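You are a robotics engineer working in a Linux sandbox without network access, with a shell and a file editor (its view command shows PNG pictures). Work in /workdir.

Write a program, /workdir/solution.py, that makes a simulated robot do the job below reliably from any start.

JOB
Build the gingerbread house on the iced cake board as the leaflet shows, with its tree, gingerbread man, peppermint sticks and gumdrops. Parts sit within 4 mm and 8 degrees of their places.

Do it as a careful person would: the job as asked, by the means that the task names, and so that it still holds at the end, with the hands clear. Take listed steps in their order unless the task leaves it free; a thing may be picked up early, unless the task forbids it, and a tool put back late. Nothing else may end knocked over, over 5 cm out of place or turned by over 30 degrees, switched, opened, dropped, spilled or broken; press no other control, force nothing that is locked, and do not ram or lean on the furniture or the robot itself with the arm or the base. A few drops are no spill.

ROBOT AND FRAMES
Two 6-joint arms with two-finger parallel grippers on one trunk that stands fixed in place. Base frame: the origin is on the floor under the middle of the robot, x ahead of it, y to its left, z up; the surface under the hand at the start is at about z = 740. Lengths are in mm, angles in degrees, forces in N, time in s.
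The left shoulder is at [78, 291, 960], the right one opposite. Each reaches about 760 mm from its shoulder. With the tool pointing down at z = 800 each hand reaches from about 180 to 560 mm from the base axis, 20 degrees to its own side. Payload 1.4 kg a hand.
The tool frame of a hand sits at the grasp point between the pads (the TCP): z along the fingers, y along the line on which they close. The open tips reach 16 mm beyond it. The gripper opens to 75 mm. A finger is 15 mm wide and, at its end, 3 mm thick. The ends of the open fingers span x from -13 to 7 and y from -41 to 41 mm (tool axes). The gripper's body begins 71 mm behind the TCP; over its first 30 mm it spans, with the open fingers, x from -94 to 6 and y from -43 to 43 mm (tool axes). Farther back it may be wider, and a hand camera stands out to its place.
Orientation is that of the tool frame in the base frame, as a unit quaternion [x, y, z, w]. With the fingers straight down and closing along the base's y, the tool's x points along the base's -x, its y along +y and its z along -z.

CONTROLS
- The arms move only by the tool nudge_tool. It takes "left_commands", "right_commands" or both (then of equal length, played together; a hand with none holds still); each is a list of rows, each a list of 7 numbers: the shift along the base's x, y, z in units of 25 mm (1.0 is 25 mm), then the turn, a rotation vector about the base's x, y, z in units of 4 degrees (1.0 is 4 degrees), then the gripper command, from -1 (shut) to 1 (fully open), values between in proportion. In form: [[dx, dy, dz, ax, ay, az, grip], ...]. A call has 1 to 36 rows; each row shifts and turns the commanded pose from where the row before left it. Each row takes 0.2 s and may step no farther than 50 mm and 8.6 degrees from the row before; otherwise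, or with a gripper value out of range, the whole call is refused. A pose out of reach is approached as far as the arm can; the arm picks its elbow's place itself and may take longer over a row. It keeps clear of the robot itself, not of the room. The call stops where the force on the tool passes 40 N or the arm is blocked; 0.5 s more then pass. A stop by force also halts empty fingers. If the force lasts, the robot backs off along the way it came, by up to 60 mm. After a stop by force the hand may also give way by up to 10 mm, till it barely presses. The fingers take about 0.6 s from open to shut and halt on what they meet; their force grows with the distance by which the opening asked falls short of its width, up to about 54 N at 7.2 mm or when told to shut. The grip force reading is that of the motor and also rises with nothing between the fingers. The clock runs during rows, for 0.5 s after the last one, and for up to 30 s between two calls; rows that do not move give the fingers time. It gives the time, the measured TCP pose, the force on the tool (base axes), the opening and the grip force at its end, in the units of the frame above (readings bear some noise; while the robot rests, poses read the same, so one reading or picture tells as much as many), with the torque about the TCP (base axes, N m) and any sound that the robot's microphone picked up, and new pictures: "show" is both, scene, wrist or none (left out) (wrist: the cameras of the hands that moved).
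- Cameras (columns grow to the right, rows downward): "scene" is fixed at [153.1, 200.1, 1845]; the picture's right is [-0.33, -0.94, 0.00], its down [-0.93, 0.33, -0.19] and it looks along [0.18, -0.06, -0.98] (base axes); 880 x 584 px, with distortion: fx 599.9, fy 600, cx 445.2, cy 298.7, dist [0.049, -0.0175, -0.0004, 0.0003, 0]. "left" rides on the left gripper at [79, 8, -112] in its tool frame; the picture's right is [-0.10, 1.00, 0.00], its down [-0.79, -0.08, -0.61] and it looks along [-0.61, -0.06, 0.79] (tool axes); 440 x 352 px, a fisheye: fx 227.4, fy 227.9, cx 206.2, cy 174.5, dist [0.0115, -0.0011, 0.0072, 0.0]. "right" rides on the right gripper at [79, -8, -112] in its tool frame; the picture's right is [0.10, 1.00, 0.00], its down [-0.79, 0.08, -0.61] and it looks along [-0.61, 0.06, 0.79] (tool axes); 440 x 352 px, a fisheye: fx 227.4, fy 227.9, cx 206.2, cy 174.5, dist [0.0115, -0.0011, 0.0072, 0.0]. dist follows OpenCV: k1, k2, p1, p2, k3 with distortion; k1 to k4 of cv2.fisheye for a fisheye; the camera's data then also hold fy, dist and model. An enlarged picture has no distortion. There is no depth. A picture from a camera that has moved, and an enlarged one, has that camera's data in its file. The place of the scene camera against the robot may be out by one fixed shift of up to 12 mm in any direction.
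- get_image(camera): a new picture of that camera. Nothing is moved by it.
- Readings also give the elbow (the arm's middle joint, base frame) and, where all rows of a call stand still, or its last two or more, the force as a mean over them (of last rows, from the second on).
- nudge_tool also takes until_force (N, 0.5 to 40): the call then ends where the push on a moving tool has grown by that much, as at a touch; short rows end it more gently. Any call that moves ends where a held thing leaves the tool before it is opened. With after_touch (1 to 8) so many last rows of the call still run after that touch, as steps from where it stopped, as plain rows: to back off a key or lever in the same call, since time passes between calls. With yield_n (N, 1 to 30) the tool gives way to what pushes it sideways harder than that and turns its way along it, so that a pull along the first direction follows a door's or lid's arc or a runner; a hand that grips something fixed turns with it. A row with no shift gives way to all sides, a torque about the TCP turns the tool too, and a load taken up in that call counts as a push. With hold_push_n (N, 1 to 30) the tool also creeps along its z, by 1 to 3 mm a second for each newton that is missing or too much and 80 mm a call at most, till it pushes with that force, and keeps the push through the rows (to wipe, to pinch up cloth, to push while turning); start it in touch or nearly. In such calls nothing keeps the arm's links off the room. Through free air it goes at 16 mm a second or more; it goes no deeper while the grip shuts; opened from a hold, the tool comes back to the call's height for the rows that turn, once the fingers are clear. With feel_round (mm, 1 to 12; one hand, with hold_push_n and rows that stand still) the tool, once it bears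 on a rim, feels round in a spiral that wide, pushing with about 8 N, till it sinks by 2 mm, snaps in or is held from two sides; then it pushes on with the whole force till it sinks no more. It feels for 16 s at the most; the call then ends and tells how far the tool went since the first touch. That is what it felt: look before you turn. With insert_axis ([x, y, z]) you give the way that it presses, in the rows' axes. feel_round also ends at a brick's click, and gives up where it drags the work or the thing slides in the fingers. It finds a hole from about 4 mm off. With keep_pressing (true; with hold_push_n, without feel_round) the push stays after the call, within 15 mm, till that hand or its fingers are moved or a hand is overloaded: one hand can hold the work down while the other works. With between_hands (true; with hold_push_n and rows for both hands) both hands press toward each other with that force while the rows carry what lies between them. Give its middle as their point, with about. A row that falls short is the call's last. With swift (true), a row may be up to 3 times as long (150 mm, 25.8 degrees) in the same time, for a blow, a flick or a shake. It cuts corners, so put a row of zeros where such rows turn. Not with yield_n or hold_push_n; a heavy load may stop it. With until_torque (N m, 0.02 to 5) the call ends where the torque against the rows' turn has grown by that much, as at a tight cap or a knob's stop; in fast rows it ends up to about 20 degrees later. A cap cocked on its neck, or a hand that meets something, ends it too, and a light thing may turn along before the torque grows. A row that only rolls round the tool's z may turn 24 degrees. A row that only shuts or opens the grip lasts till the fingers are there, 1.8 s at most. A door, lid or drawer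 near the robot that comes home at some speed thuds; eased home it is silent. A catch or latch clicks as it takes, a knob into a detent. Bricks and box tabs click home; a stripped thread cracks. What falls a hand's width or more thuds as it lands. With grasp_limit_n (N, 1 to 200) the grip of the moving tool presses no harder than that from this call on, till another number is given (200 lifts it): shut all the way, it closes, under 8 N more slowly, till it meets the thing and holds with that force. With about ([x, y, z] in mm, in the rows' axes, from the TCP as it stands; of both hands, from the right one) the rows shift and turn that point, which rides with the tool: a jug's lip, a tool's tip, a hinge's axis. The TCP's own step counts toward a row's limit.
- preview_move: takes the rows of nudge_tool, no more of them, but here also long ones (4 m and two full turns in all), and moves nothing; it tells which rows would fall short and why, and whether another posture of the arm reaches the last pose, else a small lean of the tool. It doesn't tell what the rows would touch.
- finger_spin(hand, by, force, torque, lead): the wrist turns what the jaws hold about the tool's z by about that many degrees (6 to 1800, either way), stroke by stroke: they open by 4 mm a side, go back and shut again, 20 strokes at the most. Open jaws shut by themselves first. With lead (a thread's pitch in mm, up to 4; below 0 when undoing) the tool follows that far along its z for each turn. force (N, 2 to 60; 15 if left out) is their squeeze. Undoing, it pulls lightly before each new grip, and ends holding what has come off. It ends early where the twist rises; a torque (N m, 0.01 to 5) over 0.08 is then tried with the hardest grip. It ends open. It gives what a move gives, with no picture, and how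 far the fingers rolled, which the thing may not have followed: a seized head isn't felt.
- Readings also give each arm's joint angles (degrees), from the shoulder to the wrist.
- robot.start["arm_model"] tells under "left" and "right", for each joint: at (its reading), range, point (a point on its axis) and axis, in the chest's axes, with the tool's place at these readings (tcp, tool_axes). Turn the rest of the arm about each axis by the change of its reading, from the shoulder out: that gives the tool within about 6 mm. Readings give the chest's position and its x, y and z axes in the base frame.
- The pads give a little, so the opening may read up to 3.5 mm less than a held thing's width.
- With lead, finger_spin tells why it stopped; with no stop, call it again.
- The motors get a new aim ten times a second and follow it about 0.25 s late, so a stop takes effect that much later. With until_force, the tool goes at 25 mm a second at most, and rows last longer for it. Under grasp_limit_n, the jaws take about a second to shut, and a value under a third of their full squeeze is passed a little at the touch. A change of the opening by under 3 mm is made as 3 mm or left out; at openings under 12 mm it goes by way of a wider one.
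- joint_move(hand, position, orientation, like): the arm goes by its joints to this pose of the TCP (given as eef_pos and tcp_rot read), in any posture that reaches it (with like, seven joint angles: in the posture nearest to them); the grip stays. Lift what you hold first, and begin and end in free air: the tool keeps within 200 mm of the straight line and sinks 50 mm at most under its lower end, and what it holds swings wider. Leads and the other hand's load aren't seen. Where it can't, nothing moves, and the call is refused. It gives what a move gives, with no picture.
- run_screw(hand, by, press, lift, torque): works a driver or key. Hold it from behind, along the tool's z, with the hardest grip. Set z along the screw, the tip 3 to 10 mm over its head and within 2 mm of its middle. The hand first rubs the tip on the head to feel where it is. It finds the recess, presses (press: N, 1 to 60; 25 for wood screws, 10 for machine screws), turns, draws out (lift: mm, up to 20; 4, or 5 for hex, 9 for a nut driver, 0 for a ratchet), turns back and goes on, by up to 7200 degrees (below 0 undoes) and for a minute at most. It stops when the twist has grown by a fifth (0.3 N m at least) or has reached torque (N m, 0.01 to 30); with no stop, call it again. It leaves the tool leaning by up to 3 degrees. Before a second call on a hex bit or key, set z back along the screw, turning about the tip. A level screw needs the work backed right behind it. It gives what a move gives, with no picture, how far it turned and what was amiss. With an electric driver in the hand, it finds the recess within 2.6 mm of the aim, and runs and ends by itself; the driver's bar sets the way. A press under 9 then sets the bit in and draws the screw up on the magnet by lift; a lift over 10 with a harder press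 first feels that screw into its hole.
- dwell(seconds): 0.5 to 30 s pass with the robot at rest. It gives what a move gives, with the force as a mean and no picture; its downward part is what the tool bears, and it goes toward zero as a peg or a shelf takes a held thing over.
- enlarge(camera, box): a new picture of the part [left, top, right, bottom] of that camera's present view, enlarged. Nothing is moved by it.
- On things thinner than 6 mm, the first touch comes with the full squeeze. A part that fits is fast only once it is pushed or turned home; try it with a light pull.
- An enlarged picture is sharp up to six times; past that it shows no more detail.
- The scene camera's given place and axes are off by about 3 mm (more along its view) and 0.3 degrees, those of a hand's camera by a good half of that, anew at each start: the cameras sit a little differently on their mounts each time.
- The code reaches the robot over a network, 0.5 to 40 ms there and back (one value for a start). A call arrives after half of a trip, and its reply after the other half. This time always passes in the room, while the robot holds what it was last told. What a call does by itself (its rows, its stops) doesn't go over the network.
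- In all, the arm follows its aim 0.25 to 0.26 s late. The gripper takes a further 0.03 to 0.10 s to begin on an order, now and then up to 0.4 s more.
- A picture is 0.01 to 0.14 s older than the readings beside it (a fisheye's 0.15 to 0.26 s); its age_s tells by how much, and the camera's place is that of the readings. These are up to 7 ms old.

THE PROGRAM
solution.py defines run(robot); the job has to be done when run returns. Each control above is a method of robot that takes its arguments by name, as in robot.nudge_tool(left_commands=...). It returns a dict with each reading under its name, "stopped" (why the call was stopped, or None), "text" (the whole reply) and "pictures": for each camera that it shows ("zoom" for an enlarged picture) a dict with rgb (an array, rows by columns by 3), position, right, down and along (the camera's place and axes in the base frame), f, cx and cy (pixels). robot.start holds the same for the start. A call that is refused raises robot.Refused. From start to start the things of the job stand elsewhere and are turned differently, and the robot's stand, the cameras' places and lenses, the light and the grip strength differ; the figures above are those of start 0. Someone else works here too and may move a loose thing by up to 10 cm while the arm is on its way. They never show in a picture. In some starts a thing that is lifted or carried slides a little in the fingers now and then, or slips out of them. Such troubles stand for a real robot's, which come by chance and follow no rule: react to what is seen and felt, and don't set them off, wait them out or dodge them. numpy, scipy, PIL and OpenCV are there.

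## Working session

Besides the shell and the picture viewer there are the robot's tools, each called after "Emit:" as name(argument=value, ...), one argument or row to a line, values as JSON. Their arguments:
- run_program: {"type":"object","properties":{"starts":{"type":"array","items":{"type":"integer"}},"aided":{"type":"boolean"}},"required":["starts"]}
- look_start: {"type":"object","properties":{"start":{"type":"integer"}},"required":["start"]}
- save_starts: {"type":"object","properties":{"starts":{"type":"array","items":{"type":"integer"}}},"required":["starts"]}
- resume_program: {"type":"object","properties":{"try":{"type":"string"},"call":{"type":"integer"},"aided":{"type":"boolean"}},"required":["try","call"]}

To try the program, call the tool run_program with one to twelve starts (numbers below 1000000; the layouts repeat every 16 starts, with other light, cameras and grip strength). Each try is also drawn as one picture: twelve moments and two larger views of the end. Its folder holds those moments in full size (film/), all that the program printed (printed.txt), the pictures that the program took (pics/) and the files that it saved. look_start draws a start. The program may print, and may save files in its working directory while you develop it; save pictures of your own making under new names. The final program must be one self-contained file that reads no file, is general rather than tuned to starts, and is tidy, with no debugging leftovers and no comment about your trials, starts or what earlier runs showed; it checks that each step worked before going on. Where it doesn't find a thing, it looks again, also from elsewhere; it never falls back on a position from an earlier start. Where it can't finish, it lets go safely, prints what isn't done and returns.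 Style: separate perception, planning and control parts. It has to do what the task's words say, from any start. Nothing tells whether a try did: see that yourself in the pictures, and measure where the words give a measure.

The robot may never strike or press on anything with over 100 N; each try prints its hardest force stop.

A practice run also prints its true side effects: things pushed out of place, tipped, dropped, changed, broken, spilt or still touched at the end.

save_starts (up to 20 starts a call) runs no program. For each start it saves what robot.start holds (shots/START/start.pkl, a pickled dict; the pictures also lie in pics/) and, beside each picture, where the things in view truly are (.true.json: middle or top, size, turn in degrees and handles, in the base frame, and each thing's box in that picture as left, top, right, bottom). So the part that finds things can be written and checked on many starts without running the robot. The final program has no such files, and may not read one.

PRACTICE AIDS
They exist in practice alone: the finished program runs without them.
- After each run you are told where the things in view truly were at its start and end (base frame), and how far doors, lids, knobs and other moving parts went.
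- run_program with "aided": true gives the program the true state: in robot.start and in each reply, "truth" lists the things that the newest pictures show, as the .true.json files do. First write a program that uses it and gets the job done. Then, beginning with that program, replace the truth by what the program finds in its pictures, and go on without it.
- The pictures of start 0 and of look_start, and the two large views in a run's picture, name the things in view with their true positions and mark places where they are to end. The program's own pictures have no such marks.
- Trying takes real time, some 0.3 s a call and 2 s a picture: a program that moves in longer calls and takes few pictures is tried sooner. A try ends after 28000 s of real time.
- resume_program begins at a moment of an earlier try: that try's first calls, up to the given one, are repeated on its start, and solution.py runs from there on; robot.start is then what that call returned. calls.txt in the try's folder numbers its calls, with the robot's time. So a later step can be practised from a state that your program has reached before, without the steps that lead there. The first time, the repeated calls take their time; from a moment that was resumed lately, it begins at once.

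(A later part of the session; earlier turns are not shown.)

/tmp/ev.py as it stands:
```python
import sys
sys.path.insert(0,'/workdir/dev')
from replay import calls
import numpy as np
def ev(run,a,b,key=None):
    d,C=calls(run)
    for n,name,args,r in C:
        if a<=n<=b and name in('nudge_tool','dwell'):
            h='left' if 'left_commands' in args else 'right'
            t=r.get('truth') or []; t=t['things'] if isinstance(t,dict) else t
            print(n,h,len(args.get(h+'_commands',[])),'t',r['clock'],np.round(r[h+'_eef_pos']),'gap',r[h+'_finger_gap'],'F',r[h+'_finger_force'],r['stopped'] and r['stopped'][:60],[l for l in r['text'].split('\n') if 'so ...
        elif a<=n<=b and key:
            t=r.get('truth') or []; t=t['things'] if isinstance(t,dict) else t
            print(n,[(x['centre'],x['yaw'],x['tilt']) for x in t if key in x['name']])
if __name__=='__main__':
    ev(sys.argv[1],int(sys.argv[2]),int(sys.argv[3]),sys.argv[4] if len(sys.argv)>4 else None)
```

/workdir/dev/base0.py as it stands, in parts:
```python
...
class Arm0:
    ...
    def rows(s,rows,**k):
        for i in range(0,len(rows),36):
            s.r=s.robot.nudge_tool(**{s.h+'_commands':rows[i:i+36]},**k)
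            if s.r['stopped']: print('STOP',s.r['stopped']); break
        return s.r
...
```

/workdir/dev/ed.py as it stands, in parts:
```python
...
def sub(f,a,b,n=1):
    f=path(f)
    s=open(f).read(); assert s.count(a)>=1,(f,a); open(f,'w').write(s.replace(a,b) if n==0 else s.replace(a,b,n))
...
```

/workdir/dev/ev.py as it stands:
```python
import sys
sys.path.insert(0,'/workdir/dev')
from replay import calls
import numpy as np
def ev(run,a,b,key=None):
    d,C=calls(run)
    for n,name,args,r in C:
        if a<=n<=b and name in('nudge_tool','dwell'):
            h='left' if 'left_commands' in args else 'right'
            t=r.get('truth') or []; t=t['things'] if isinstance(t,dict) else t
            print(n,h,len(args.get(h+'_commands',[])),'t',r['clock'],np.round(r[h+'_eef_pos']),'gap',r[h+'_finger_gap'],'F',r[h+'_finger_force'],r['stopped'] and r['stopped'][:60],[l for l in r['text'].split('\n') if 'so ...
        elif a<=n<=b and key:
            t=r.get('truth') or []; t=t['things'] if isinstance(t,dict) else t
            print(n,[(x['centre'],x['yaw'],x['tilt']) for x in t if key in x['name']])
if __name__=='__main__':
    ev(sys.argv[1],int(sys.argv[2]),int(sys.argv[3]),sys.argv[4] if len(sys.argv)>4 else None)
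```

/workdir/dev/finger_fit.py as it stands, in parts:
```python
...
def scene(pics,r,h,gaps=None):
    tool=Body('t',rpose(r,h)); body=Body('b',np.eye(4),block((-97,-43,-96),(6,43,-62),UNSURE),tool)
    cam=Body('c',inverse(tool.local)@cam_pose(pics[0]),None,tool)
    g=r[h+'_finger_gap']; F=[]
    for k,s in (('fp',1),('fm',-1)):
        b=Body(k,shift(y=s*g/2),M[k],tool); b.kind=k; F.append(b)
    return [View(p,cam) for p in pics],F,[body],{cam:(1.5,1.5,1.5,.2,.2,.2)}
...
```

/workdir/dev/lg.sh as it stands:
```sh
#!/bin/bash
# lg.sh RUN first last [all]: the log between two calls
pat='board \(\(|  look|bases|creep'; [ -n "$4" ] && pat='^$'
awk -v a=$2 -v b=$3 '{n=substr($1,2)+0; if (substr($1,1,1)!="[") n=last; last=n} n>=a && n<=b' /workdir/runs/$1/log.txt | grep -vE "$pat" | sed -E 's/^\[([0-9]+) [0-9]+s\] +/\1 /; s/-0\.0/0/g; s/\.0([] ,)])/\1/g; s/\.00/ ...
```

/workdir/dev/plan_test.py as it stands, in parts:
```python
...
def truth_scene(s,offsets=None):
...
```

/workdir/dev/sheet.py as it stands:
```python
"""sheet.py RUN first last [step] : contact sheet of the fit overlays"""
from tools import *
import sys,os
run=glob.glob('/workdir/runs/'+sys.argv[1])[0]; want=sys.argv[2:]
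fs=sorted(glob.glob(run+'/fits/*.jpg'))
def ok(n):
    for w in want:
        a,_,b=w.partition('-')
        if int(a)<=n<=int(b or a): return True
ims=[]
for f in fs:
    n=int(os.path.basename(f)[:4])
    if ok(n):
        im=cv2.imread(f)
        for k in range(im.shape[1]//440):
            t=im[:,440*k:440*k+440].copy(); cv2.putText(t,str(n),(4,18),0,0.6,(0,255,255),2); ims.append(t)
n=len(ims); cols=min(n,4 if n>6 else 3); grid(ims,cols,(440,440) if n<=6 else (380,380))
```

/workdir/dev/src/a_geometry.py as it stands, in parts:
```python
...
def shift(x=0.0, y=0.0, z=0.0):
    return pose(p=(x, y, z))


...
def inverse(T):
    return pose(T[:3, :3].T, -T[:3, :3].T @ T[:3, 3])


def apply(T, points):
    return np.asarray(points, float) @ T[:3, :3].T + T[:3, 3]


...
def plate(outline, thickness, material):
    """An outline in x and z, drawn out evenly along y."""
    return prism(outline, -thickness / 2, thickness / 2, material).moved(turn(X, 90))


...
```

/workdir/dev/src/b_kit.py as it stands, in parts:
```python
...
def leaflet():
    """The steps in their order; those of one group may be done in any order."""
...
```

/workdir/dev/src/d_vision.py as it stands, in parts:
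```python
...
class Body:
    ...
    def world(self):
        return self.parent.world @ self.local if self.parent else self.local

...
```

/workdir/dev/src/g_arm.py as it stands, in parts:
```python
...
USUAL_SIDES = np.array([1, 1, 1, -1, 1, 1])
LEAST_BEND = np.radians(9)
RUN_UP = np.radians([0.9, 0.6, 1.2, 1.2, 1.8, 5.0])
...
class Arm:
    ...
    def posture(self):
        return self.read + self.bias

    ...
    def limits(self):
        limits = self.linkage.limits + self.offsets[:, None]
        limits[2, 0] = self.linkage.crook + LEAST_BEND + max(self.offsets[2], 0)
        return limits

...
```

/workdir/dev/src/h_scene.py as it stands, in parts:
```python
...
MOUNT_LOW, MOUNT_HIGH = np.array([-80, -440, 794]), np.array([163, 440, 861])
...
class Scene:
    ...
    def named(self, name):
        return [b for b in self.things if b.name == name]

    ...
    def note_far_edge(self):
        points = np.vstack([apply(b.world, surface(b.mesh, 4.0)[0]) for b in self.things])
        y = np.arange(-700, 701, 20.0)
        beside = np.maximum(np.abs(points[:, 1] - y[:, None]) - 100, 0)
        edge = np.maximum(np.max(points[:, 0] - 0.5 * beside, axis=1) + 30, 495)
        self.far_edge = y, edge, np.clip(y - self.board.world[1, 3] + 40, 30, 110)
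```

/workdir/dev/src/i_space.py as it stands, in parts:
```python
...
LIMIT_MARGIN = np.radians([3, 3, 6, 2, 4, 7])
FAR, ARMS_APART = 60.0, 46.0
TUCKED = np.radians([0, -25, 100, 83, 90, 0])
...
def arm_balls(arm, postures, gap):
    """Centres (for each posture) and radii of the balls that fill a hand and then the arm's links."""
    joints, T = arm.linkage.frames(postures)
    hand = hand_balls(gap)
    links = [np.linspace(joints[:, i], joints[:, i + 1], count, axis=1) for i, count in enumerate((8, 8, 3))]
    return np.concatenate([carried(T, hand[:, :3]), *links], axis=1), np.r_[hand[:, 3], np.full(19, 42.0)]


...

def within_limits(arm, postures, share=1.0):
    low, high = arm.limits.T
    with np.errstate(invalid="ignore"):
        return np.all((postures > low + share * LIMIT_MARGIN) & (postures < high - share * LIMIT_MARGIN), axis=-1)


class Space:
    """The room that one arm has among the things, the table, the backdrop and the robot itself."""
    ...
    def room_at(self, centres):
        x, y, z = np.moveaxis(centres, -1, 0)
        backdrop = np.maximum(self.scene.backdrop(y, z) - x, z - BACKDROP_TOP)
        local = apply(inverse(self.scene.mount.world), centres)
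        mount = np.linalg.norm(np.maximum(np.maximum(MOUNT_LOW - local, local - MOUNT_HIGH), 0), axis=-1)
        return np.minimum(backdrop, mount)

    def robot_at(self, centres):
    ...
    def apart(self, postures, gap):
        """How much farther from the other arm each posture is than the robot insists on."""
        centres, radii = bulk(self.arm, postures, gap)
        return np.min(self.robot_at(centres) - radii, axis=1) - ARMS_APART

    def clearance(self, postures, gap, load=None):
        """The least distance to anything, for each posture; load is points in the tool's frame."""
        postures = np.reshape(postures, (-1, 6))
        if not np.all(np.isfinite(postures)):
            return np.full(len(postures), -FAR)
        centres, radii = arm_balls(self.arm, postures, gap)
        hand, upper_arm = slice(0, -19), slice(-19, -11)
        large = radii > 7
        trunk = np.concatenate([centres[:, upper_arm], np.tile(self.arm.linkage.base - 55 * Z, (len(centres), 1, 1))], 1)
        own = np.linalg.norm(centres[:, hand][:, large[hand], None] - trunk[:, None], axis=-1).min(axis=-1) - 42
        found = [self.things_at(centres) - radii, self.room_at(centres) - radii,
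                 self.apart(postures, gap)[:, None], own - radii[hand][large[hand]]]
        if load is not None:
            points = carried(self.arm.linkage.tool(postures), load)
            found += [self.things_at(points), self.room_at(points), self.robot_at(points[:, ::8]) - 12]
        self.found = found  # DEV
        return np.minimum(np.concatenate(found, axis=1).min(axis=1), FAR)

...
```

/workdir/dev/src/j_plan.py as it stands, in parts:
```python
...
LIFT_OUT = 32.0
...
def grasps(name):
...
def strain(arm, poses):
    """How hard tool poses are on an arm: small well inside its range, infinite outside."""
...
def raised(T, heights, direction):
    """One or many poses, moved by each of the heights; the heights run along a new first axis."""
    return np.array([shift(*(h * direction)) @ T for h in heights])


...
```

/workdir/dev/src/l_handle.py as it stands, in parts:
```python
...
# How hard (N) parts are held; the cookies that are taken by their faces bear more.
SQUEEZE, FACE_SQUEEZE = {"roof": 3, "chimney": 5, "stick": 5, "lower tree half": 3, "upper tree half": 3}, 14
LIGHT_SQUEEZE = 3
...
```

View /tmp/v.png

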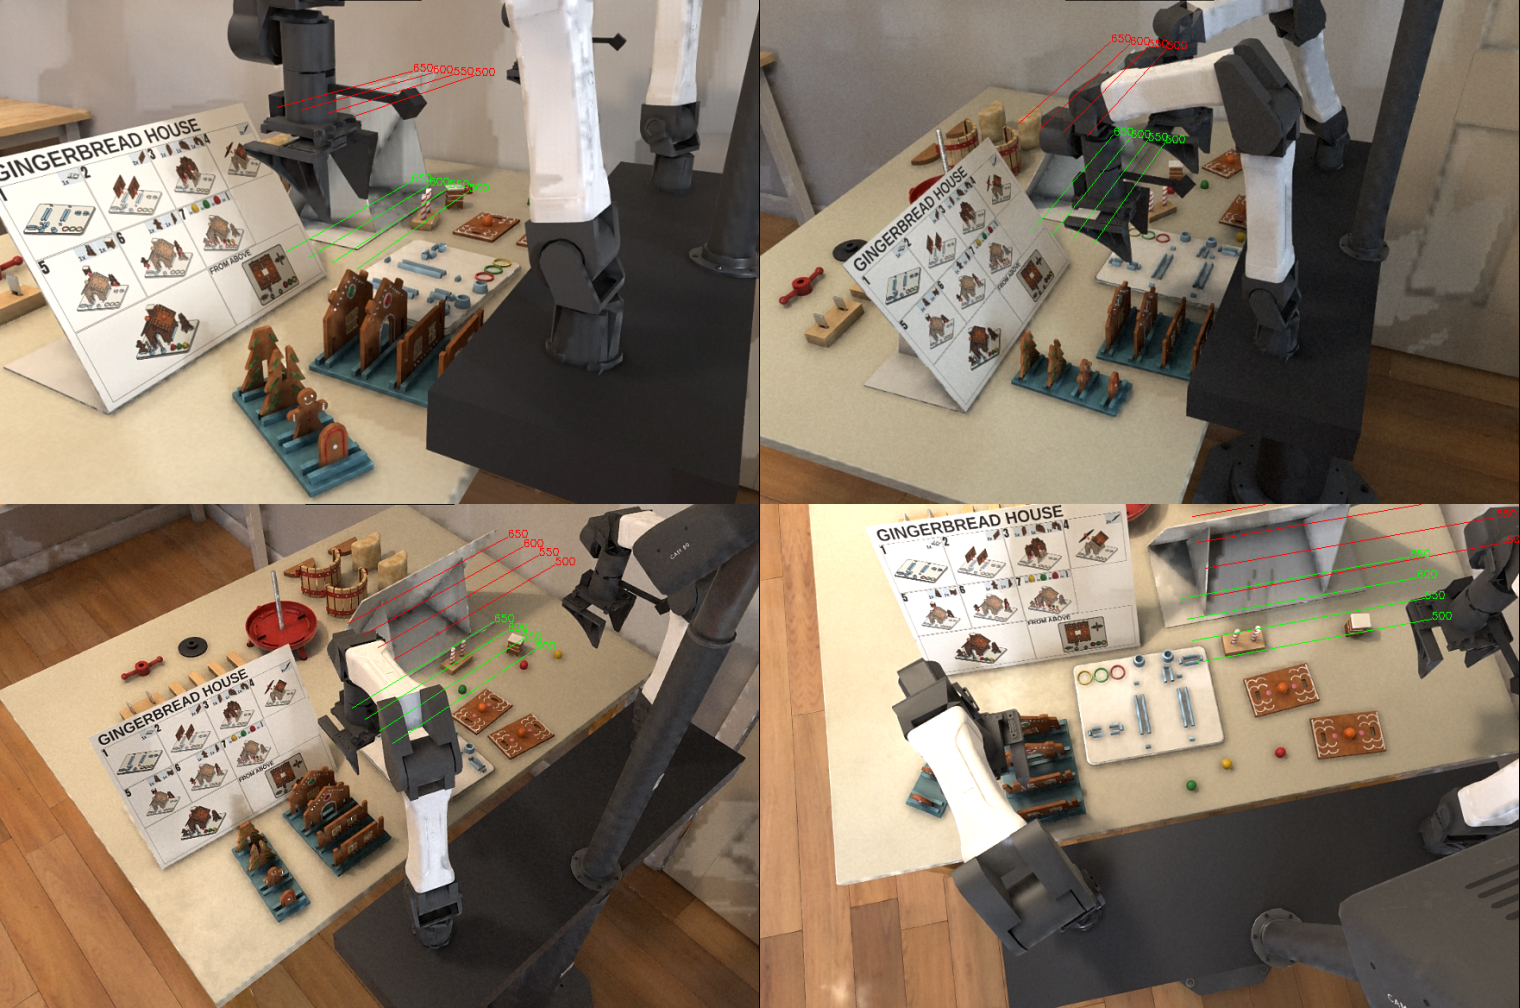

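```bash
cd /workdir/dev; cat plan_test.py; cat plan2.py; cat ed.py
```

```text
from truth import *
from j_plan import *
import time
def truth_scene(s,offsets=None):
    start=pickle.load(open(f'/workdir/shots/{s}/start.pkl','rb'))
    class R: pass
    r=R(); r.start=start
    S=Scene([Arm(r,h) for h in ('left','right')]); B=truth_world(layout(s))
    for b in B.values(): b.name=b.kind
    S.things=list(B.values()); S.board=B['board']
    y=S.add('yellow gumdrop'); y.local=shift(260,-350,740)
    S.note_far_edge(); S.unseen=[]
    if offsets is not None:
        for a in S.arms: a.offsets=np.radians(offsets)
    return S
def whole(S):
    out=[]; keep=[(b,b.parent,b.local) for b in S.things]; bad=0; worst=0
    for steps in leaflet():
        plan=plan_group(S,steps)
        for t in plan:
            g=t.grasp.local; tilt=np.degrees(np.arccos(-g[2,2])); worst=max(worst,t.cost-(4 if 'gum' in t.step.name else 0))
            out.append(f'{t.step.name[:3]}:{t.arm.hand[0]}{t.cost:.1f}/{tilt:.0f}'+(f'/l{t.lean}' if t.lean else '')+('E' if t.grasp.width==35.2 else ''))
            t.part.parent=S.board; t.part.local=t.last.place; out[-1]+='R'*(t.last is not t)
        for step in steps:
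            if step not in [t.last.step for t in plan]:
                out.append(f'{step.name[:3]}:NONE'); part=S.loose(step.name)[0]; part.parent=S.board; part.local=step.places[0]; bad+=1
    for b,p,l in keep: b.parent,b.local=p,l
    return bad,worst,' '.join(out)
if __name__=='__main__':
  for s in map(int,sys.argv[1:]):
    S=truth_scene(s); t0=time.time(); r=whole(S); print(s,f'{time.time()-t0:.0f}s',r[2])
    if r[0] or r[1]>5:
        B=S.board.local
        for dx,dy,a in ((-45,0,0),(-40,20,20),(-40,20,-20),(-40,-20,20),(-40,-20,-20)):
            S.board.local=shift(dx,dy)@B@turn(Z,a); r=whole(S); print('    ',dx,dy,a,r[0],round(r[1],1),[w for w in r[2].split() if 'NONE' in w])
from plan_test import *
for s in map(int,sys.argv[1:]):
    S=truth_scene(s); t0=time.time(); r=whole(S); print(s,f'{time.time()-t0:.0f}s',S.board.local[:2,3].round(),round(yaw_of(S.board.local)),r[2],flush=True)
import os
def path(f): return next(p for p in ('/workdir/dev/src/'+f,'/workdir/dev/'+f) if os.path.exists(p))
def sub(f,a,b,n=1):
    f=path(f)
    s=open(f).read(); assert s.count(a)>=1,(f,a); open(f,'w').write(s.replace(a,b) if n==0 else s.replace(a,b,n))
def between(f,a,b,new):
    """replaces from the start of a up to (not including) b; b=None: to the end"""
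    f=path(f)
    s=open(f).read(); i=s.index(a); j=len(s) if b is None else s.index(b,i+1); open(f,'w').write(s[:i]+new+s[j:])
```

```bash
cd /workdir/dev; cp -r src bak/src_ctx12; cat > /tmp/e1.py <<'E'
from ed import *
sub('l_handle.py','"stick": 5,','"stick": 10,')
sub('g_arm.py','''        limits[2, 0] = self.linkage.crook''','''        limits[0, 1] = MOST_SWING
        limits[2, 0] = self.linkage.crook''')
sub('g_arm.py','LEAST_BEND = np.radians(9)','''# An arm that swings farther inward meets the mast behind the shoulders.
LEAST_BEND, MOST_SWING = np.radians([9, 92])''')
sub('h_scene.py','''        edge = np.maximum(np.max(points[:, 0] - 0.5 * beside, axis=1) + 30, 495)
        self.far_edge = y, edge, np.clip(y - self.board.world[1, 3] + 40, 30, 110)''','''        edge = np.maximum(np.max(points[:, 0] - 0.5 * beside, axis=1) + 25, 495)
        self.far_edge = y, edge, np.clip(y - self.board.world[1, 3] + 60, 0, 110)''')
sub('i_space.py','''def within_limits(''','''def off_mount(points):
    """How far points, given in its frame, are from the plate that carries the arms."""
    return np.linalg.norm(np.maximum(np.maximum(MOUNT_LOW - points, points - MOUNT_HIGH), 0), axis=-1)


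def within_limits(''')
sub('i_space.py','''        local = apply(inverse(self.scene.mount.world), centres)
        mount = np.linalg.norm(np.maximum(np.maximum(MOUNT_LOW - local, local - MOUNT_HIGH), 0), axis=-1)
        return np.minimum(backdrop, mount)
''','''        return np.minimum(backdrop, off_mount(apply(inverse(self.scene.mount.world), centres)))

    def allowed(self, postures, gap):
        """How far each posture is from where the robot, going by its own readings, stops short of its plate."""
        centres, radii = arm_balls(self.arm, postures - self.arm.bias, gap)
        return np.min(off_mount(centres) - radii - WRIST_BULGE * (np.arange(len(radii)) >= len(radii) - 3), axis=1)
''')
sub('i_space.py','''                 self.apart(postures, gap)[:, None], own''','''                 np.c_[self.apart(postures, gap), 2 * self.allowed(postures, gap)], own''')
sub('i_space.py','FAR, ARMS_APART = 60.0, 46.0','FAR, ARMS_APART, WRIST_BULGE = 60.0, 46.0, 28.0')
E
./py /tmp/e1.py; cat > /tmp/gum.py <<'E'
from plan_test import *
for s,xy in ((5,(168,-210)),(4,(198,-120))):
    S=truth_scene(s); y=S.named('yellow gumdrop')[0]; y.local=shift(*xy,740)
    step=leaflet()[9][0]
    for arm in S.arms:
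        sp=Space(S,arm,without=[y],other_postures=[]); rows=[]
        for g in grasps(y.name):
            T=y.world@g.local; c=strain(arm,raised(T,(0,LIFT_OUT),Z)).max()
            if np.isfinite(c):
                q=arm.linkage.posture(raised(T,(3,18,32),Z)); room=[sp.clearance(q,29.5)]
                eye=apply(raised(T,(0,10,45,70),Z)@arm.camera.local,np.zeros(3)) if 0 else (raised(T,(0,10,45,70),Z)@arm.camera.local)[:,:3,3]
                vis=[off_mount(np.linspace(e,y.position+(0,0,12),40)).min() for e in eye]
                rows.append((room[0].min(),c,T[:3,2].round(2),T[:3,0].round(2),room[0].round(),np.round(vis)))
        print(s,arm.hand,len(rows))
        for r in sorted(rows,key=lambda r:-r[0])[:8]: print('  ',*[np.round(v,1) for v in r])
        print('  visible')
        for r in sorted([r for r in rows if r[-1].min()>3],key=lambda r:-r[0])[:5]: print('  ',*[np.round(v,1) for v in r])
E
./py /tmp/gum.py
```

```text
5 left 155
   -6.0 0.4 [-0.6 -0.3 -0.8] [-0.7 -0.4  0.6] [-3.  3. -6.] [8. 8. 7. 7.]
   -6.4 0.5 [-0.4 -0.2 -0.9] [-0.8 -0.4  0.5] [ 5. -1. -6.] [0. 0. 0. 0.]
   -6.4 0.5 [-0.5 -0.3 -0.8] [-0.7 -0.4  0.6] [ 6.  1. -6.] [5. 5. 5. 5.]
   -7.7 0.6 [-0.4 -0.2 -0.9] [-0.8 -0.4  0.4] [ 1. -5. -8.] [0. 0. 0. 0.]
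   -12.1 0.4 [-0.6 -0.4 -0.7] [-0.6 -0.4  0.7] [-12.   3.  -4.] [11. 11. 10.  9.]
   -16.5 2.1 [-0.3 -0.1 -0.9] [-0.9 -0.2  0.3] [ -7. -13. -16.] [0. 0. 0. 0.]
   -19.8 0.7 [-0.3 -0.2 -0.9] [-0.8 -0.5  0.3] [-10. -16. -20.] [0. 0. 0. 0.]
   -20.9 0.4 [-0.7 -0.4 -0.6] [-0.6 -0.3  0.8] [-21.  -6.  -4.] [14. 14. 12. 12.]
  visible
   -6.0 0.4 [-0.6 -0.3 -0.8] [-0.7 -0.4  0.6] [-3.  3. -6.] [8. 8. 7. 7.]
   -6.4 0.5 [-0.5 -0.3 -0.8] [-0.7 -0.4  0.6] [ 6.  1. -6.] [5. 5. 5. 5.]
   -12.1 0.4 [-0.6 -0.4 -0.7] [-0.6 -0.4  0.7] [-12.   3.  -4.] [11. 11. 10.  9.]
   -20.9 0.4 [-0.7 -0.4 -0.6] [-0.6 -0.3  0.8] [-21.  -6.  -4.] [14. 14. 12. 12.]
   -24.1 0.4 [-0.8 -0.4 -0.5] [ 0.4  0.2 -0.9] [-24. -13.  -8.] [42. 42. 42. 40.]
5 right 272
   2.0 0.1 [-0.5  0.  -0.9] [-0.9  0.   0.5] [6. 9. 2.] [0. 0. 1. 1.]
   1.4 0.1 [-0.4  0.  -0.9] [-0.9  0.   0.4] [6. 7. 1.] [0. 0. 0. 0.]
   0.7 0.2 [-0.3  0.  -0.9] [-0.9  0.   0.3] [7. 6. 1.] [0. 0. 0. 0.]
   0.0 0.3 [-0.3  0.  -1. ] [-1.   0.   0.3] [7. 4. 0.] [0. 0. 0. 0.]
   -0.0 0.1 [-0.6  0.  -0.8] [-0.8  0.   0.6] [-0. 10.  2.] [6. 6. 6. 6.]
   -1.1 0.4 [-0.2  0.  -1. ] [-1.   0.   0.2] [ 5.  2. -1.] [0. 0. 0. 0.]
   -1.9 0.5 [-0.1  0.  -1. ] [-1.   0.   0.1] [ 2.  0. -2.] [0. 0. 0. 0.]
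   -3.5 0.1 [-0.6 -0.2 -0.8] [-0.8 -0.2  0.6] [-2.  6. -3.] [7. 7. 7. 6.]
  visible
   -0.0 0.1 [-0.6  0.  -0.8] [-0.8  0.   0.6] [-0. 10.  2.] [6. 6. 6. 6.]
   -3.5 0.1 [-0.6 -0.2 -0.8] [-0.8 -0.2  0.6] [-2.  6. -3.] [7. 7. 7. 6.]
   -3.9 0.1 [-0.6  0.2 -0.8] [-0.8  0.2  0.6] [-4.  5. -3.] [6. 6. 6. 6.]
   -6.0 0.0 [-0.6 -0.3 -0.8] [-0.7 -0.4  0.6] [-3.  3. -6.] [10. 10.  9.  9.]
   -6.4 0.0 [-0.5 -0.3 -0.8] [-0.7 -0.4  0.6] [ 6.  1. -6.] [7. 7. 7. 7.]
4 left 263
   7.2 0.2 [-0.1  0.  -1. ] [-1.   0.   0.1] [ 7. 22. 29.] [0. 0. 0. 0.]
   7.2 0.2 [-0.1  0.  -1. ] [-1.   0.3  0.1] [ 7. 22. 24.] [0. 0. 0. 1.]
   7.2 0.2 [-0.1 -0.  -1. ] [-1.  -0.3  0.1] [ 7. 22. 24.] [0. 0. 0. 0.]
   7.2 0.4 [-0.1 -0.  -1. ] [-0.9 -0.5  0.1] [ 7. 18. 18.] [0. 0. 0. 1.]
   7.2 1.8 [-0.1 -0.1 -1. ] [-0.7 -0.7  0.1] [ 7. 10. 10.] [0. 0. 2. 5.]
   7.2 0.4 [-0.1  0.1 -1. ] [-0.7  0.7  0.1] [ 7. 10. 10.] [ 0.  1.  8. 11.]
   7.2 0.3 [-0.1  0.  -1. ] [-0.9  0.5  0.1] [ 7. 18. 18.] [0. 0. 1. 5.]
   6.9 1.5 [-0.1 -0.1 -1. ] [-0.7 -0.7  0.2] [ 7. 14. 14.] [ 0.  1.  7. 10.]
  visible
   6.9 1.1 [-0.1  0.1 -1. ] [-0.7  0.7  0.2] [ 7. 14. 14.] [ 6.  8. 14. 16.]
   6.7 1.2 [-0.2 -0.2 -1. ] [-0.7 -0.7  0.3] [ 7. 18. 18.] [ 5.  7. 13. 15.]
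   6.7 2.7 [-0.2  0.1 -1. ] [-0.8  0.5  0.3] [ 7. 22. 21.] [ 7.  9. 14. 16.]
   6.6 0.2 [-0.3 -0.2 -0.9] [-0.8 -0.5  0.3] [ 7. 22. 21.] [10. 11. 16. 18.]
   6.6 1.0 [-0.2 -0.2 -0.9] [-0.7 -0.7  0.3] [ 7. 21. 18.] [13. 14. 18. 20.]
4 right 326
   7.2 0.1 [-0.1 -0.  -1. ] [-0.9 -0.5  0.1] [ 7. 18. 18.] [0. 0. 2. 5.]
   7.2 0.3 [-0.1  0.1 -1. ] [-0.7  0.7  0.1] [ 7. 10. 10.] [0. 0. 2. 6.]
   7.2 0.2 [-0.1  0.  -1. ] [-1.   0.3  0.1] [ 7. 22. 24.] [0. 0. 0. 0.]
   7.2 0.1 [-0.1  0.  -1. ] [-1.   0.   0.1] [ 7. 22. 29.] [0. 0. 0. 0.]
   7.2 0.1 [-0.1 -0.  -1. ] [-1.  -0.3  0.1] [ 7. 22. 24.] [0. 0. 0. 1.]
   7.2 0.1 [-0.1 -0.1 -1. ] [-0.7 -0.7  0.1] [ 7. 10. 10.] [ 0.  2.  8. 12.]
   7.2 0.2 [-0.1  0.  -1. ] [-0.9  0.5  0.1] [ 7. 18. 18.] [0. 0. 0. 1.]
   6.9 0.1 [-0.2  0.  -1. ] [-1.   0.2  0.2] [ 7. 22. 25.] [0. 0. 1. 5.]
  visible
   6.9 0.1 [-0.1 -0.1 -1. ] [-0.7 -0.7  0.2] [ 7. 14. 14.] [ 7.  9. 14. 17.]
   6.7 0.0 [-0.2 -0.1 -1. ] [-0.8 -0.5  0.3] [ 7. 22. 21.] [ 8. 10. 14. 17.]
   6.7 0.1 [-0.1 -0.2 -1. ] [-0.5 -0.8  0.3] [7. 9. 9.] [23. 24. 26. 27.]
   6.7 0.6 [-0.1  0.2 -1. ] [-0.5  0.8  0.3] [7. 9. 9.] [12. 13. 17. 19.]
   6.7 0.3 [-0.2  0.2 -1. ] [-0.7  0.7  0.3] [ 7. 18. 18.] [ 6.  7. 13. 15.]
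```

```bash
cd /workdir/dev; W=200 ./lg.sh 038_start53 504 640 | grep -v "board (" | head -70; echo; W=200 ./lg.sh 038_start58 640 690 | grep -v "board ("
```

```text
504 STATE 504 cpu 912.31
504 PLAN roof left 1.90 0 20 [0.1 -0.6 -0.8 -1 3.9 21.7] 
511 hover 10 [1.4 0.5 1.2] [0.1 0.6 0]
515 down [-2 0 -1.1] 40 0
516 gripped 19.40 3.50
522 lifted 19.40 3.20
523 in hand (226,0.94) [0.2 -0.2 2.3 0.7 0.1 0]
527 pinch [68 75 80.1 80.7 78.8] 97.51
530 hover 24.20 [28.1 19.8] off [0.3 0.7] place [0.6 -4.9 23.9 -5 -0.4 0.1] TRUE ([0.4 -3.4 23.3],0,38) astray ([0.7 1],[0.7 -2.1])
534 moved 17.70 True [23.4 14.9] off [0.6 1.9] place [0.8 -2.6 19.2 -5 -0.1 -0.2] TRUE ([1 -1.6 17.5],0,38) astray ([0.7 1],[1 -2.3])
537 risen [28.1 18] off [4.6 1.3] place [-3.9 -7.5 23 -6 -0.1 -0.4] TRUE ([-3.8 -5.7 22.6],-1,38) astray ([0.7 1],[1.1 -2.4])
540 hover 24.20 [25.6 18.8] off [4.3 2.8] place [4.4 -3.3 22.2 -4 -0.2 0.4] TRUE ([3.6 -2.3 20.7],0,38) astray ([0.7 1.1],[1.2 -2.6])
543 hover 24.20 [28.8 20.4] off [0.3 0.8] place [0.7 -6.7 24.6 -5 0 0] TRUE ([0.5 -5.4 23.5],0,38) astray ([0.7 1.1],[1.3 -2.7])
548 moved 17.70 True [21.7 13.2] off [0.2 0.2] place [0.7 -4.3 17.5 -5 0 0] TRUE ([0.9 -2.7 16.1],0,38) astray ([0.7 1.1],[1.4 -2.8])
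554 moved 8 False [10.6 10] off [0.9 1.5] place [0.5 -2.7 10.3 -0.4 0.2 -1] TRUE ([-0.6 -3.2 9.9],-1,38) astray ([0.7 1.1],[1.5 -2.7])
554 JAM 1 1 [10.6 10]
557 risen [13.7 12.6] off [3.2 3.4] place [-1.8 -5.8 13.1 -0.6 0.4 -0.9] TRUE ([-3.5 -6.2 14],-1,38) astray ([0.8 1],[1.6 -2.6])
560 hover 24.20 [25.5 18.8] off [2.8 1.4] place [3.2 -4.3 22.2 -4 -0.5 -0.2] TRUE ([1.7 -4.4 21.8],0,38) astray ([0.8 0.8],[1.5 -2.5])
563 hover 24.20 [29 20.2] off [0.7 0.7] place [1.2 -5.5 24.6 -5.3 0 0.1] TRUE ([-0.1 -5.4 24.2],0,38) astray ([0.9 0.7],[1.5 -2.4])
567 moved 17.70 True [23.9 15.1] off [0.4 0.4] place [0.2 -4 19.5 -5.2 -0.1 -0.1] TRUE ([-0.3 -3.7 17.7],0,38) astray ([0.9 0.6],[1.4 -2.4])
574 moved 8 False [10.3 9.6] off [0.9 1.8] place [0.3 -2.8 9.9 -0.4 0.4 -0.7] TRUE ([-1.6 -3.3 7.9],-1,38) astray ([0.9 0.7],[1.2 -2.5])
574 JAM 1 1 [10.3 9.6]
577 risen [11.3 10.8] off [2.4 3.1] place [-1.3 -3.6 11.1 -0.3 0.5 -0.8] TRUE ([-4.7 -4.4 10.5],-1,38) astray ([0.9 0.8],[0.9 -2.3])
580 hover 24.20 [26.8 19.9] off [0.6 1.8] place [0.7 -1.6 23.3 -4.1 0 -0.5] TRUE ([-1.3 -1.6 22],-1,38) astray ([0.9 0.9],[0.8 -2.4])
583 hover 24.20 [28.6 20.2] off [0.2 0.4] place [0.5 -3.3 24.4 -5 0 0.3] TRUE ([-1.8 -2.6 22.9],0,38) astray ([1 1],[0.9 -2.4])
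587 moved 17.70 True [23.2 15] off [0.4 0.7] place [0.6 -1.8 19.1 -4.9 0 0.3] TRUE ([-1.2 -1.8 17],0,38) astray ([1 1],[0.9 -2.4])
593 moved 8 True [5.4 8.9] off [1.3 0.8] place [1.4 0 7.2 2.1 1.7 -0.5] TRUE ([-0.6 0.6 6.1],0,40) astray ([1 1],[0.9 -2.3])
593 JAM 1 1 [5.4 8.9]
597 risen [10.2 17] off [2 0.8] place [-1.5 -3.6 13.6 4 3.5 0.2] TRUE ([-4.9 -5.2 14.1],0,41) astray ([0.9 0.9],[0.9 -2.2])
600 hover 24.20 [25 19.5] off [2.8 1.6] place [3.1 -5.7 22.2 -3.3 -1.2 -0.2] TRUE ([1.6 -5.5 20.5],0,36) astray ([0.9 0.9],[0.9 -2])
603 hover 24.20 [27.7 19.9] off [0.9 0.5] place [1 -7.7 23.8 -4.7 0 0.4] TRUE ([-0.9 -7.5 22.3],0,38) astray ([1 0.8],[0.9 -1.7])
608 moved 17.70 True [21.9 14.1] off [0.7 0.9] place [0.1 -3.7 18 -4.6 0.2 0.3] TRUE ([-1.2 -3.9 15.7],0,38) astray ([0.9 0.9],[0.8 -1.5])
615 scattered 9 0.41 0.83
615 moved 8 True [5.8 10.6] off [0.7 1.2] place [0.6 0.1 8.2 2.9 1.8 -0.5] TRUE ([-0.6 -0.4 6.1],-1,40) astray ([0.9 0.9],[0.7 -1.7])
615 JAM 1 1 [5.8 10.6]
619 risen [9.7 16.5] off [2.6 1.2] place [-1.5 -1.6 13.1 4 2.4 1] TRUE ([-3.3 -2.3 11.6],1,41) astray ([0.9 0.9],[0.7 -1.7])
622 hover 24.20 [26.9 20.2] off [2 0.7] place [2.1 -3.1 23.6 -4 -0.4 0.3] TRUE ([-0.4 -2.5 22.7],0,38) astray ([0.6 1.1],[0.8 -1.8])
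625 hover 24.20 [28 19.9] off [0.4 0] place [0.2 -4 23.9 -4.8 0.2 0.2] TRUE ([-2.6 -2.6 22.3],-1,38) astray ([0.6 1.2],[0.8 -1.8])
630 moved 17.70 True [21.3 14] off [0.6 0.5] place [0.1 -1.9 17.7 -4.4 0.3 0.4] TRUE ([-2.9 0 15.7],-1,38) astray ([0.5 1.3],[0.8 -1.8])
636 moved 8 True [7.8 8.2] off [0.6 0.4] place [0.6 0.6 8 0.2 0.9 -0.3] TRUE ([-2 2.6 7.6],-1,39) astray ([0.5 1.3],[0.7 -1.7])
636 JAM 1 1 [7.8 8.2]
639 risen [9.8 11.2] off [2.1 0.6] place [-1.6 -0.9 10.5 0.8 1.4 -0.3] TRUE ([-6.3 0.6 11.8],-2,40) astray ([0.5 1.3],[0.5 -1.8])

642 risen [11.9 11.9 15.4 15.4] off [0.6 1.2] place [0.6 -1 13.6 -0.4 -3.3 0.2] TRUE ([1.1 -1 13],1,3) astray ()
645 hover 19.50 [18.3 18.4 18 18.1] off [2.3 2.1] place [2.3 2.1 18.2 0.8 0.3 0] TRUE ([5.1 1.1 18],0,1) astray ()
648 hover 19.50 [18.4 18.4 18.8 18.8] off [0.3 1] place [0.3 0.8 18.6 0 -0.3 0.3] TRUE ([3.1 0.1 18],1,0) astray ()
652 moved 13 True [14.2 14.1 14.8 14.7] off [1 0.5] place [0.9 -0.2 14.4 -0.3 -0.6 0.5] TRUE ([3.1 0.1 13],1,0) astray ()
658 moved 3.50 True [2.8 2.7 3.5 3.4] off [0.7 0.5] place [-0.7 -0.3 3.1 -0.4 -0.7 0.5] TRUE ([1.1 -1 2],1,1) astray ()
662 moved -1 False [0.1 0 1 1] off [0.5 0.7] place [-0.5 -0.5 0.5 -0.4 -0.9 0.5] TRUE ([1.1 -1 0],1,0) astray ()
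676 scattered 12 0.28 0.48
676 SET lower tree half [-1.9 -0.3 0.4 2.1 -8.7 0.9] (89,0.48) TRUE ([0.5 -24 -7],0,38)
678 SET lower tree half [-0.4 1.2 1.6 36.8 -0.5 1.9] (177,0.78) TRUE ([0.5 -24 -7],0,38)
681 SET lower tree half [-1.7 0.6 0.5 19 -4.3 0.5] (112,0.60) TRUE ([0.5 -24 -7],0,38)
681 TROUBLE Trouble the lower tree half is off its place
684 PLAN lower tree half left 0.30 0 20 [-0.2 0 -1 12.2 0 69.9] 
686 TROUBLE Lost lost sight of the board
```

```bash
cd /workdir/dev; W=200 ./lg.sh 038_start58 603 604; W=200 ./lg.sh 038_start58 658 690 all | cut -c1-200; ./py ev.py 038_start58 660 678 tree; ./py sheet.py 038_start58 662 676 678 686
```

```text
603 STATE 603 cpu 177.88
603 PLAN lower tree half left 0.20 0 20 [-0.1 0 -1 11.6 0 70] 
658 board (((135,0.80),(23,0.46)),((115,0.73),(72,0.85))) part [0.4 0 0.1 0.2 -0.2 0.2] hands ((1.11,0.24),(0.55,0.26))
658 moved 3.50 True [2.8 2.7 3.5 3.4] off [0.7 0.5] place [-0.7 -0.3 3.1 -0.4 -0.7 0.5] TRUE ([1.1 -1 2],1,1) astray ()
659 creep 1.92 1.08 [0.3 -1.1 0] [0 0.4 0.3 -0.6 0 0]
660 creep 2.52 2.66 [0.4 -0.2 0] [0 0.3 0.2 -0.5 0.1 0]
662 board (((126,0.83),(24,0.62)),((112,0.73),(67,0.85))) part [0.2 -0.1 0.3 0 -0.1 0.1] hands ((0.58,0.15),(0.37,0.14))
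662 moved -1 False [0.1 0 1 1] off [0.5 0.7] place [-0.5 -0.5 0.5 -0.4 -0.9 0.5] TRUE ([1.1 -1 0],1,0) astray ()
666 creep 5.11 -2.10 [1.3 0.5 0] [0 -0.4 -0.3 0.6 0 0]
667 creep 7.90 0.21 [-0.3 0.8 0] [0.1 -0.4 -0.2 0.6 0 0.1]
668 creep 10.77 0.13 [-0.1 -0.7 0] [0.1 -0.3 -0.3 0.6 0 0]
669 creep 13.94 -0.17 [0.2 -0.2 0] [0 -0.3 -0.3 0.7 0.1 0]
670 creep 17.23 -0.29 [0.1 0.1 0] [0 -0.3 -0.3 0.7 0 0]
671 creep 19.83 0.41 [-0.1 0.3 0] [0 -0.3 -0.4 0.7 0 0]
672 creep 22.62 0.21 [0.5 -0.6 0] [0 -0.3 -0.4 0.7 0 0]
673 creep 24.50 -0.38 [-0.3 -0.1 0] [0 -0.2 -0.1 0.4 0 0]
676 scattered 12 0.28 0.48
676 board (((194,0.77),(27,0.37)),((104,0.68),(62,0.56))) part [-1.2 1 -0.7 2.3 -8.3 0.6] hands ((2.01,0.34),(1.59,0.19))
676 SET lower tree half [-1.9 -0.3 0.4 2.1 -8.7 0.9] (89,0.48) TRUE ([0.5 -24 -7],0,38)
678 board (((299,0.90),(72,0.64)),((110,0.70),(105,0.92))) part [-0.4 0.8 -1 2.8 0.1 2] hands ((1.37,0.17),(1.23,0.26))
678 SET lower tree half [-0.4 1.2 1.6 36.8 -0.5 1.9] (177,0.78) TRUE ([0.5 -24 -7],0,38)
681 board (((261,0.85),(23,0.31)),((162,0.68),(89,0.80))) part [-1.5 -0.1 -0.3 0.6 -4 0.2] hands ((0.80,0.20),(3.85,0.60))
681 SET lower tree half [-1.7 0.6 0.5 19 -4.3 0.5] (112,0.60) TRUE ([0.5 -24 -7],0,38)
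681 TROUBLE Trouble the lower tree half is off its place
684 PLAN lower tree half left 0.30 0 20 [-0.2 0 -1 12.2 0 69.9] 
686 look lower tree half (161,0.50) (9,0.15) hand [0 0.3 0.1] thing [-0.3 2.6] 0.30
686 TROUBLE Lost lost sight of the board
660 left 1 t 840.3 [381. 222. 818.] gap 3.4 F 12.6 None []
661 [([380.0, 210.0, 791.0], 90.0, 0), ([440.0, 477.0, 789.0], -123.0, 0)]
662 [([380.0, 210.0, 791.0], 90.0, 0), ([440.0, 477.0, 789.0], -123.0, 0)]
663 left 1 t 841.5 [382. 222. 818.] gap 3.4 F 12.1 None []
664 left 2 t 842.4 [383. 221. 820.] gap 12.5 F 0.1 None []
665 left 2 t 843.3 [383. 221. 819.] gap 15.6 F 0.1 None []
666 left 1 t 844.0 [384. 222. 824.] gap 15.6 F 0.1 None []
667 left 1 t 844.8 [383. 222. 827.] gap 15.6 F 0.0 None []
668 left 1 t 845.5 [383. 220. 830.] gap 15.6 F 0.2 None []
669 left 1 t 846.2 [383. 221. 833.] gap 15.6 F 0.0 None []
670 left 1 t 846.9 [383. 221. 837.] gap 15.6 F 0.1 None []
671 left 1 t 847.6 [383. 221. 839.] gap 15.6 F 0.1 None []
672 left 1 t 848.4 [384. 220. 842.] gap 15.6 F 0.1 None []
673 left 1 t 849.1 [383. 221. 844.] gap 15.6 F 0.0 None []
674 left 6 t 850.8 [383. 222. 866.] gap 15.6 F 0.0 None []
675 [([403.0, 209.0, 784.0], 89.0, 38), ([440.0, 477.0, 789.0], -123.0, 0)]
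676 [([403.0, 209.0, 784.0], 89.0, 38), ([440.0, 477.0, 789.0], -123.0, 0)]
677 [([403.0, 209.0, 784.0], 89.0, 38), ([440.0, 477.0, 789.0], -123.0, 0)]
678 [([403.0, 209.0, 784.0], 89.0, 38), ([440.0, 477.0, 789.0], -123.0, 0)]
```

View /tmp/v.png

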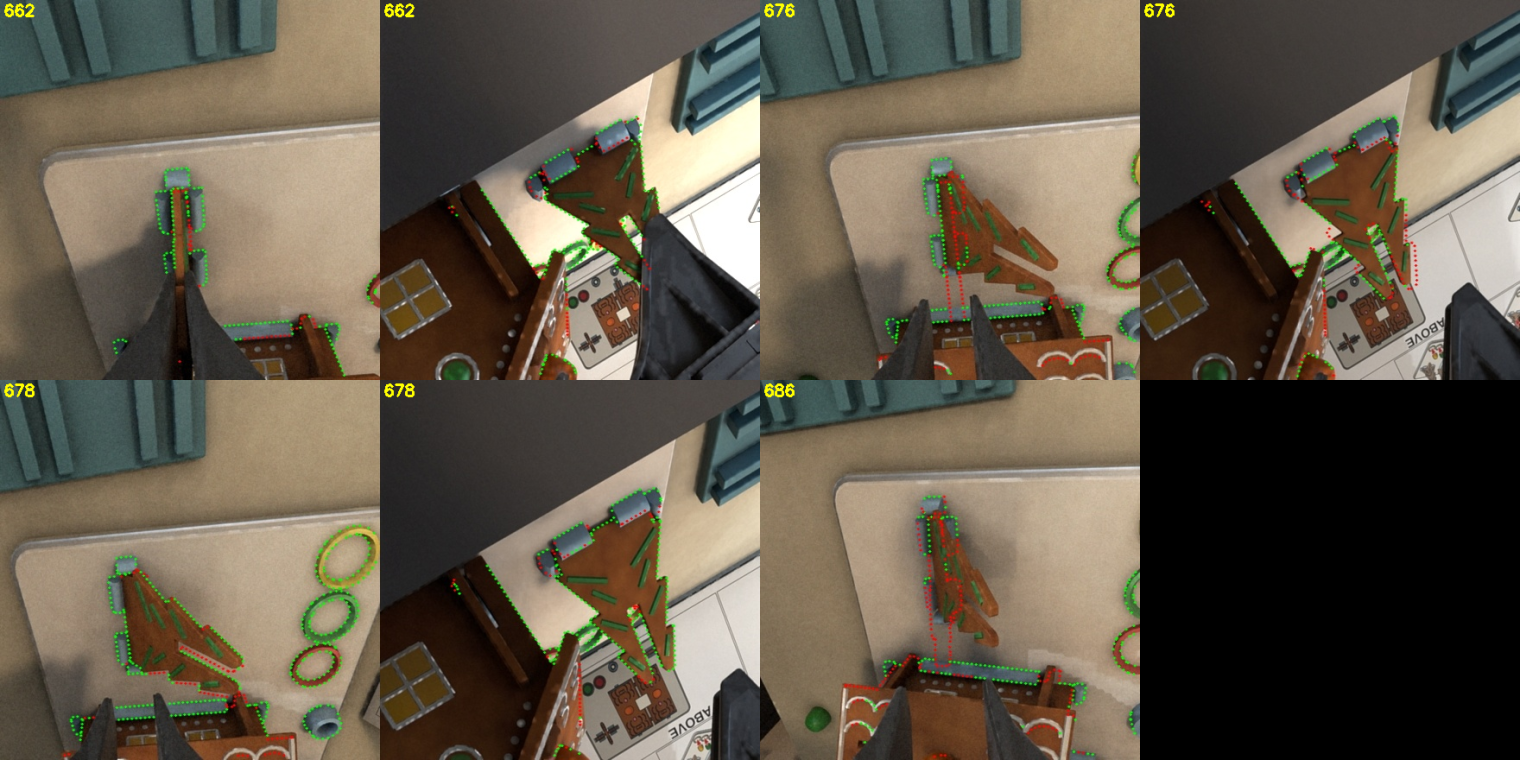

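```bash
cd /workdir/dev; W=170 ./lg.sh 038_start53 735 958 | grep -E "JAM|moved (8|0)|SET|pinch|TROUBLE" ; for s in 49 51 52 54 55 58 59 60 63; do echo $s $(grep -E "PLAN|JAM" ../runs/038_start$s/log.txt | grep -v "PLAN door " | awk '{if ($3=="PLAN") printf " %s", substr($4,1,4); else printf "*"}'); done; ./py sheet.py 038_start53 548 554 593
```

```text
759 pinch [72.7 77.3 79.2 77.5 74.1] 97.05
774 moved 8 True [5.8 8.2] off [1.6 0.4] place [0.8 0.4 7 1.4 1.6 -1] TRUE ([-0.9 1.6 4.6],0,38) astray ([0.6 1.5],[-0.2 -1.8])
774 JAM 1 1 [5.8 8.2]
795 moved 8 False [9.3 9.2] off [1.7 2.2] place [-1.1 -2.3 9.3 -0.1 1 -0.6] TRUE ([-3.8 -2.5 7.4],-1,38) astray ([0.6 1.3],[-0.2 -1.8])
795 JAM 1 1 [9.3 9.2]
815 moved 8 True [7.1 9.8] off [0.8 1] place [0.6 -0.1 8.5 1.5 0.8 0.4] TRUE ([-1.9 -1.4 6.4],1,39) astray ([0.5 0.9],[-0.1 -1.1])
815 JAM 1 1 [7.1 9.8]
836 moved 8 True [6.7 11.6] off [0.4 1.3] place [-0.1 -1.7 9.2 2.9 -0.5 0.4] TRUE ([-2.4 -3.4 7.3],0,36) astray ([0.2 1],[-0.3 -0.9])
836 JAM 0 0 [6.7 11.6]
856 moved 8 True [5.3 13.3] off [0.6 0] place [0.5 -0.5 9.3 4.8 -0.4 0.1] TRUE ([-2.4 -3.4 7.3],0,37) astray ([0.2 0.7],[-0.3 -0.7])
863 moved 0 True [-1.8 8.7] off [2.3 2.3] place [0.8 -4.4 3.5 6.3 1.3 1.8] TRUE ([-2 -7.7 2.5],1,38) astray ([0.2 0.7],[-0.5 -0.6])
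863 JAM 1 0 [-1.8 8.7]
889 moved 8 True [3.8 11.8] off [0.5 0.2] place [0 0 7.8 4.8 -0.6 0.5] TRUE ([-2.6 -2.5 5.8],1,36) astray ([0.2 0.4],[-0.6 -0.6])
894 moved 0 False [-1.1 9.1] off [1 2.9] place [0.2 -2.8 4 6 1 0.9] TRUE ([-2.9 -6.8 1.8],1,38) astray ([0.2 0.4],[-0.6 -0.5])
894 JAM 1 0 [-1.1 9.1]
917 moved 8 False [10.3 9.8] off [0.5 5.1] place [-0.1 -5 10.1 -0.3 -0.4 0.5] TRUE ([-2.1 -5.3 8.8],0,36) astray ([0.9 0.6],[-0.9 -0.7])
917 JAM 0 0 [10.3 9.8]
937 moved 8 True [4.2 11.4] off [1.5 0.1] place [1.2 0 7.8 4.3 -0.6 0.5] TRUE ([-1.2 -2.4 5.6],0,36) astray ([1.1 0.6],[-0.6 -0.6])
942 moved 0 True [-0.1 0.5] off [1.8 0.6] place [1.3 -2.6 0.2 0.4 0.6 0.7] TRUE ([-1.2 -3.8 -0.7],0,37) astray ([1.1 0.5],[-0.5 -0.9])
957 SET roof [2.2 -0.7 -0.9 0.2 1.8 0.3] (286,0.98) TRUE ([-0.1 -1.8 -2.4],0,38)
49 wall wall wind door roof*** roof* lowe chim chim chim chim man uppe yell gree red stic stic
51 wall wall wind door roof roof lowe chim chim chim chim chim chim man uppe yell gree red stic stic
52 wall wall wind door roof roof lowe man uppe yell yell yell yell yell yell yell gree red stic stic
54 wall wall wind door roof roof lowe chim man uppe uppe yell gree red stic stic
55 wall wall wind** door roof roof**** lowe chim man uppe yell gree red stic stic
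58 wall wall wind door roof roof roof** lowe* lowe lowe lowe lowe lowe lowe chim man yell gree red stic stic stic
59 wall wall wind door roof** roof lowe chim man uppe yell gree red red stic stic
60 wall wall wall wind* wind** door* roof** roof* lowe chim man uppe yell gree red stic stic
63 wall wall wind door roof* roof* lowe chim man uppe yell gree red stic stic
```

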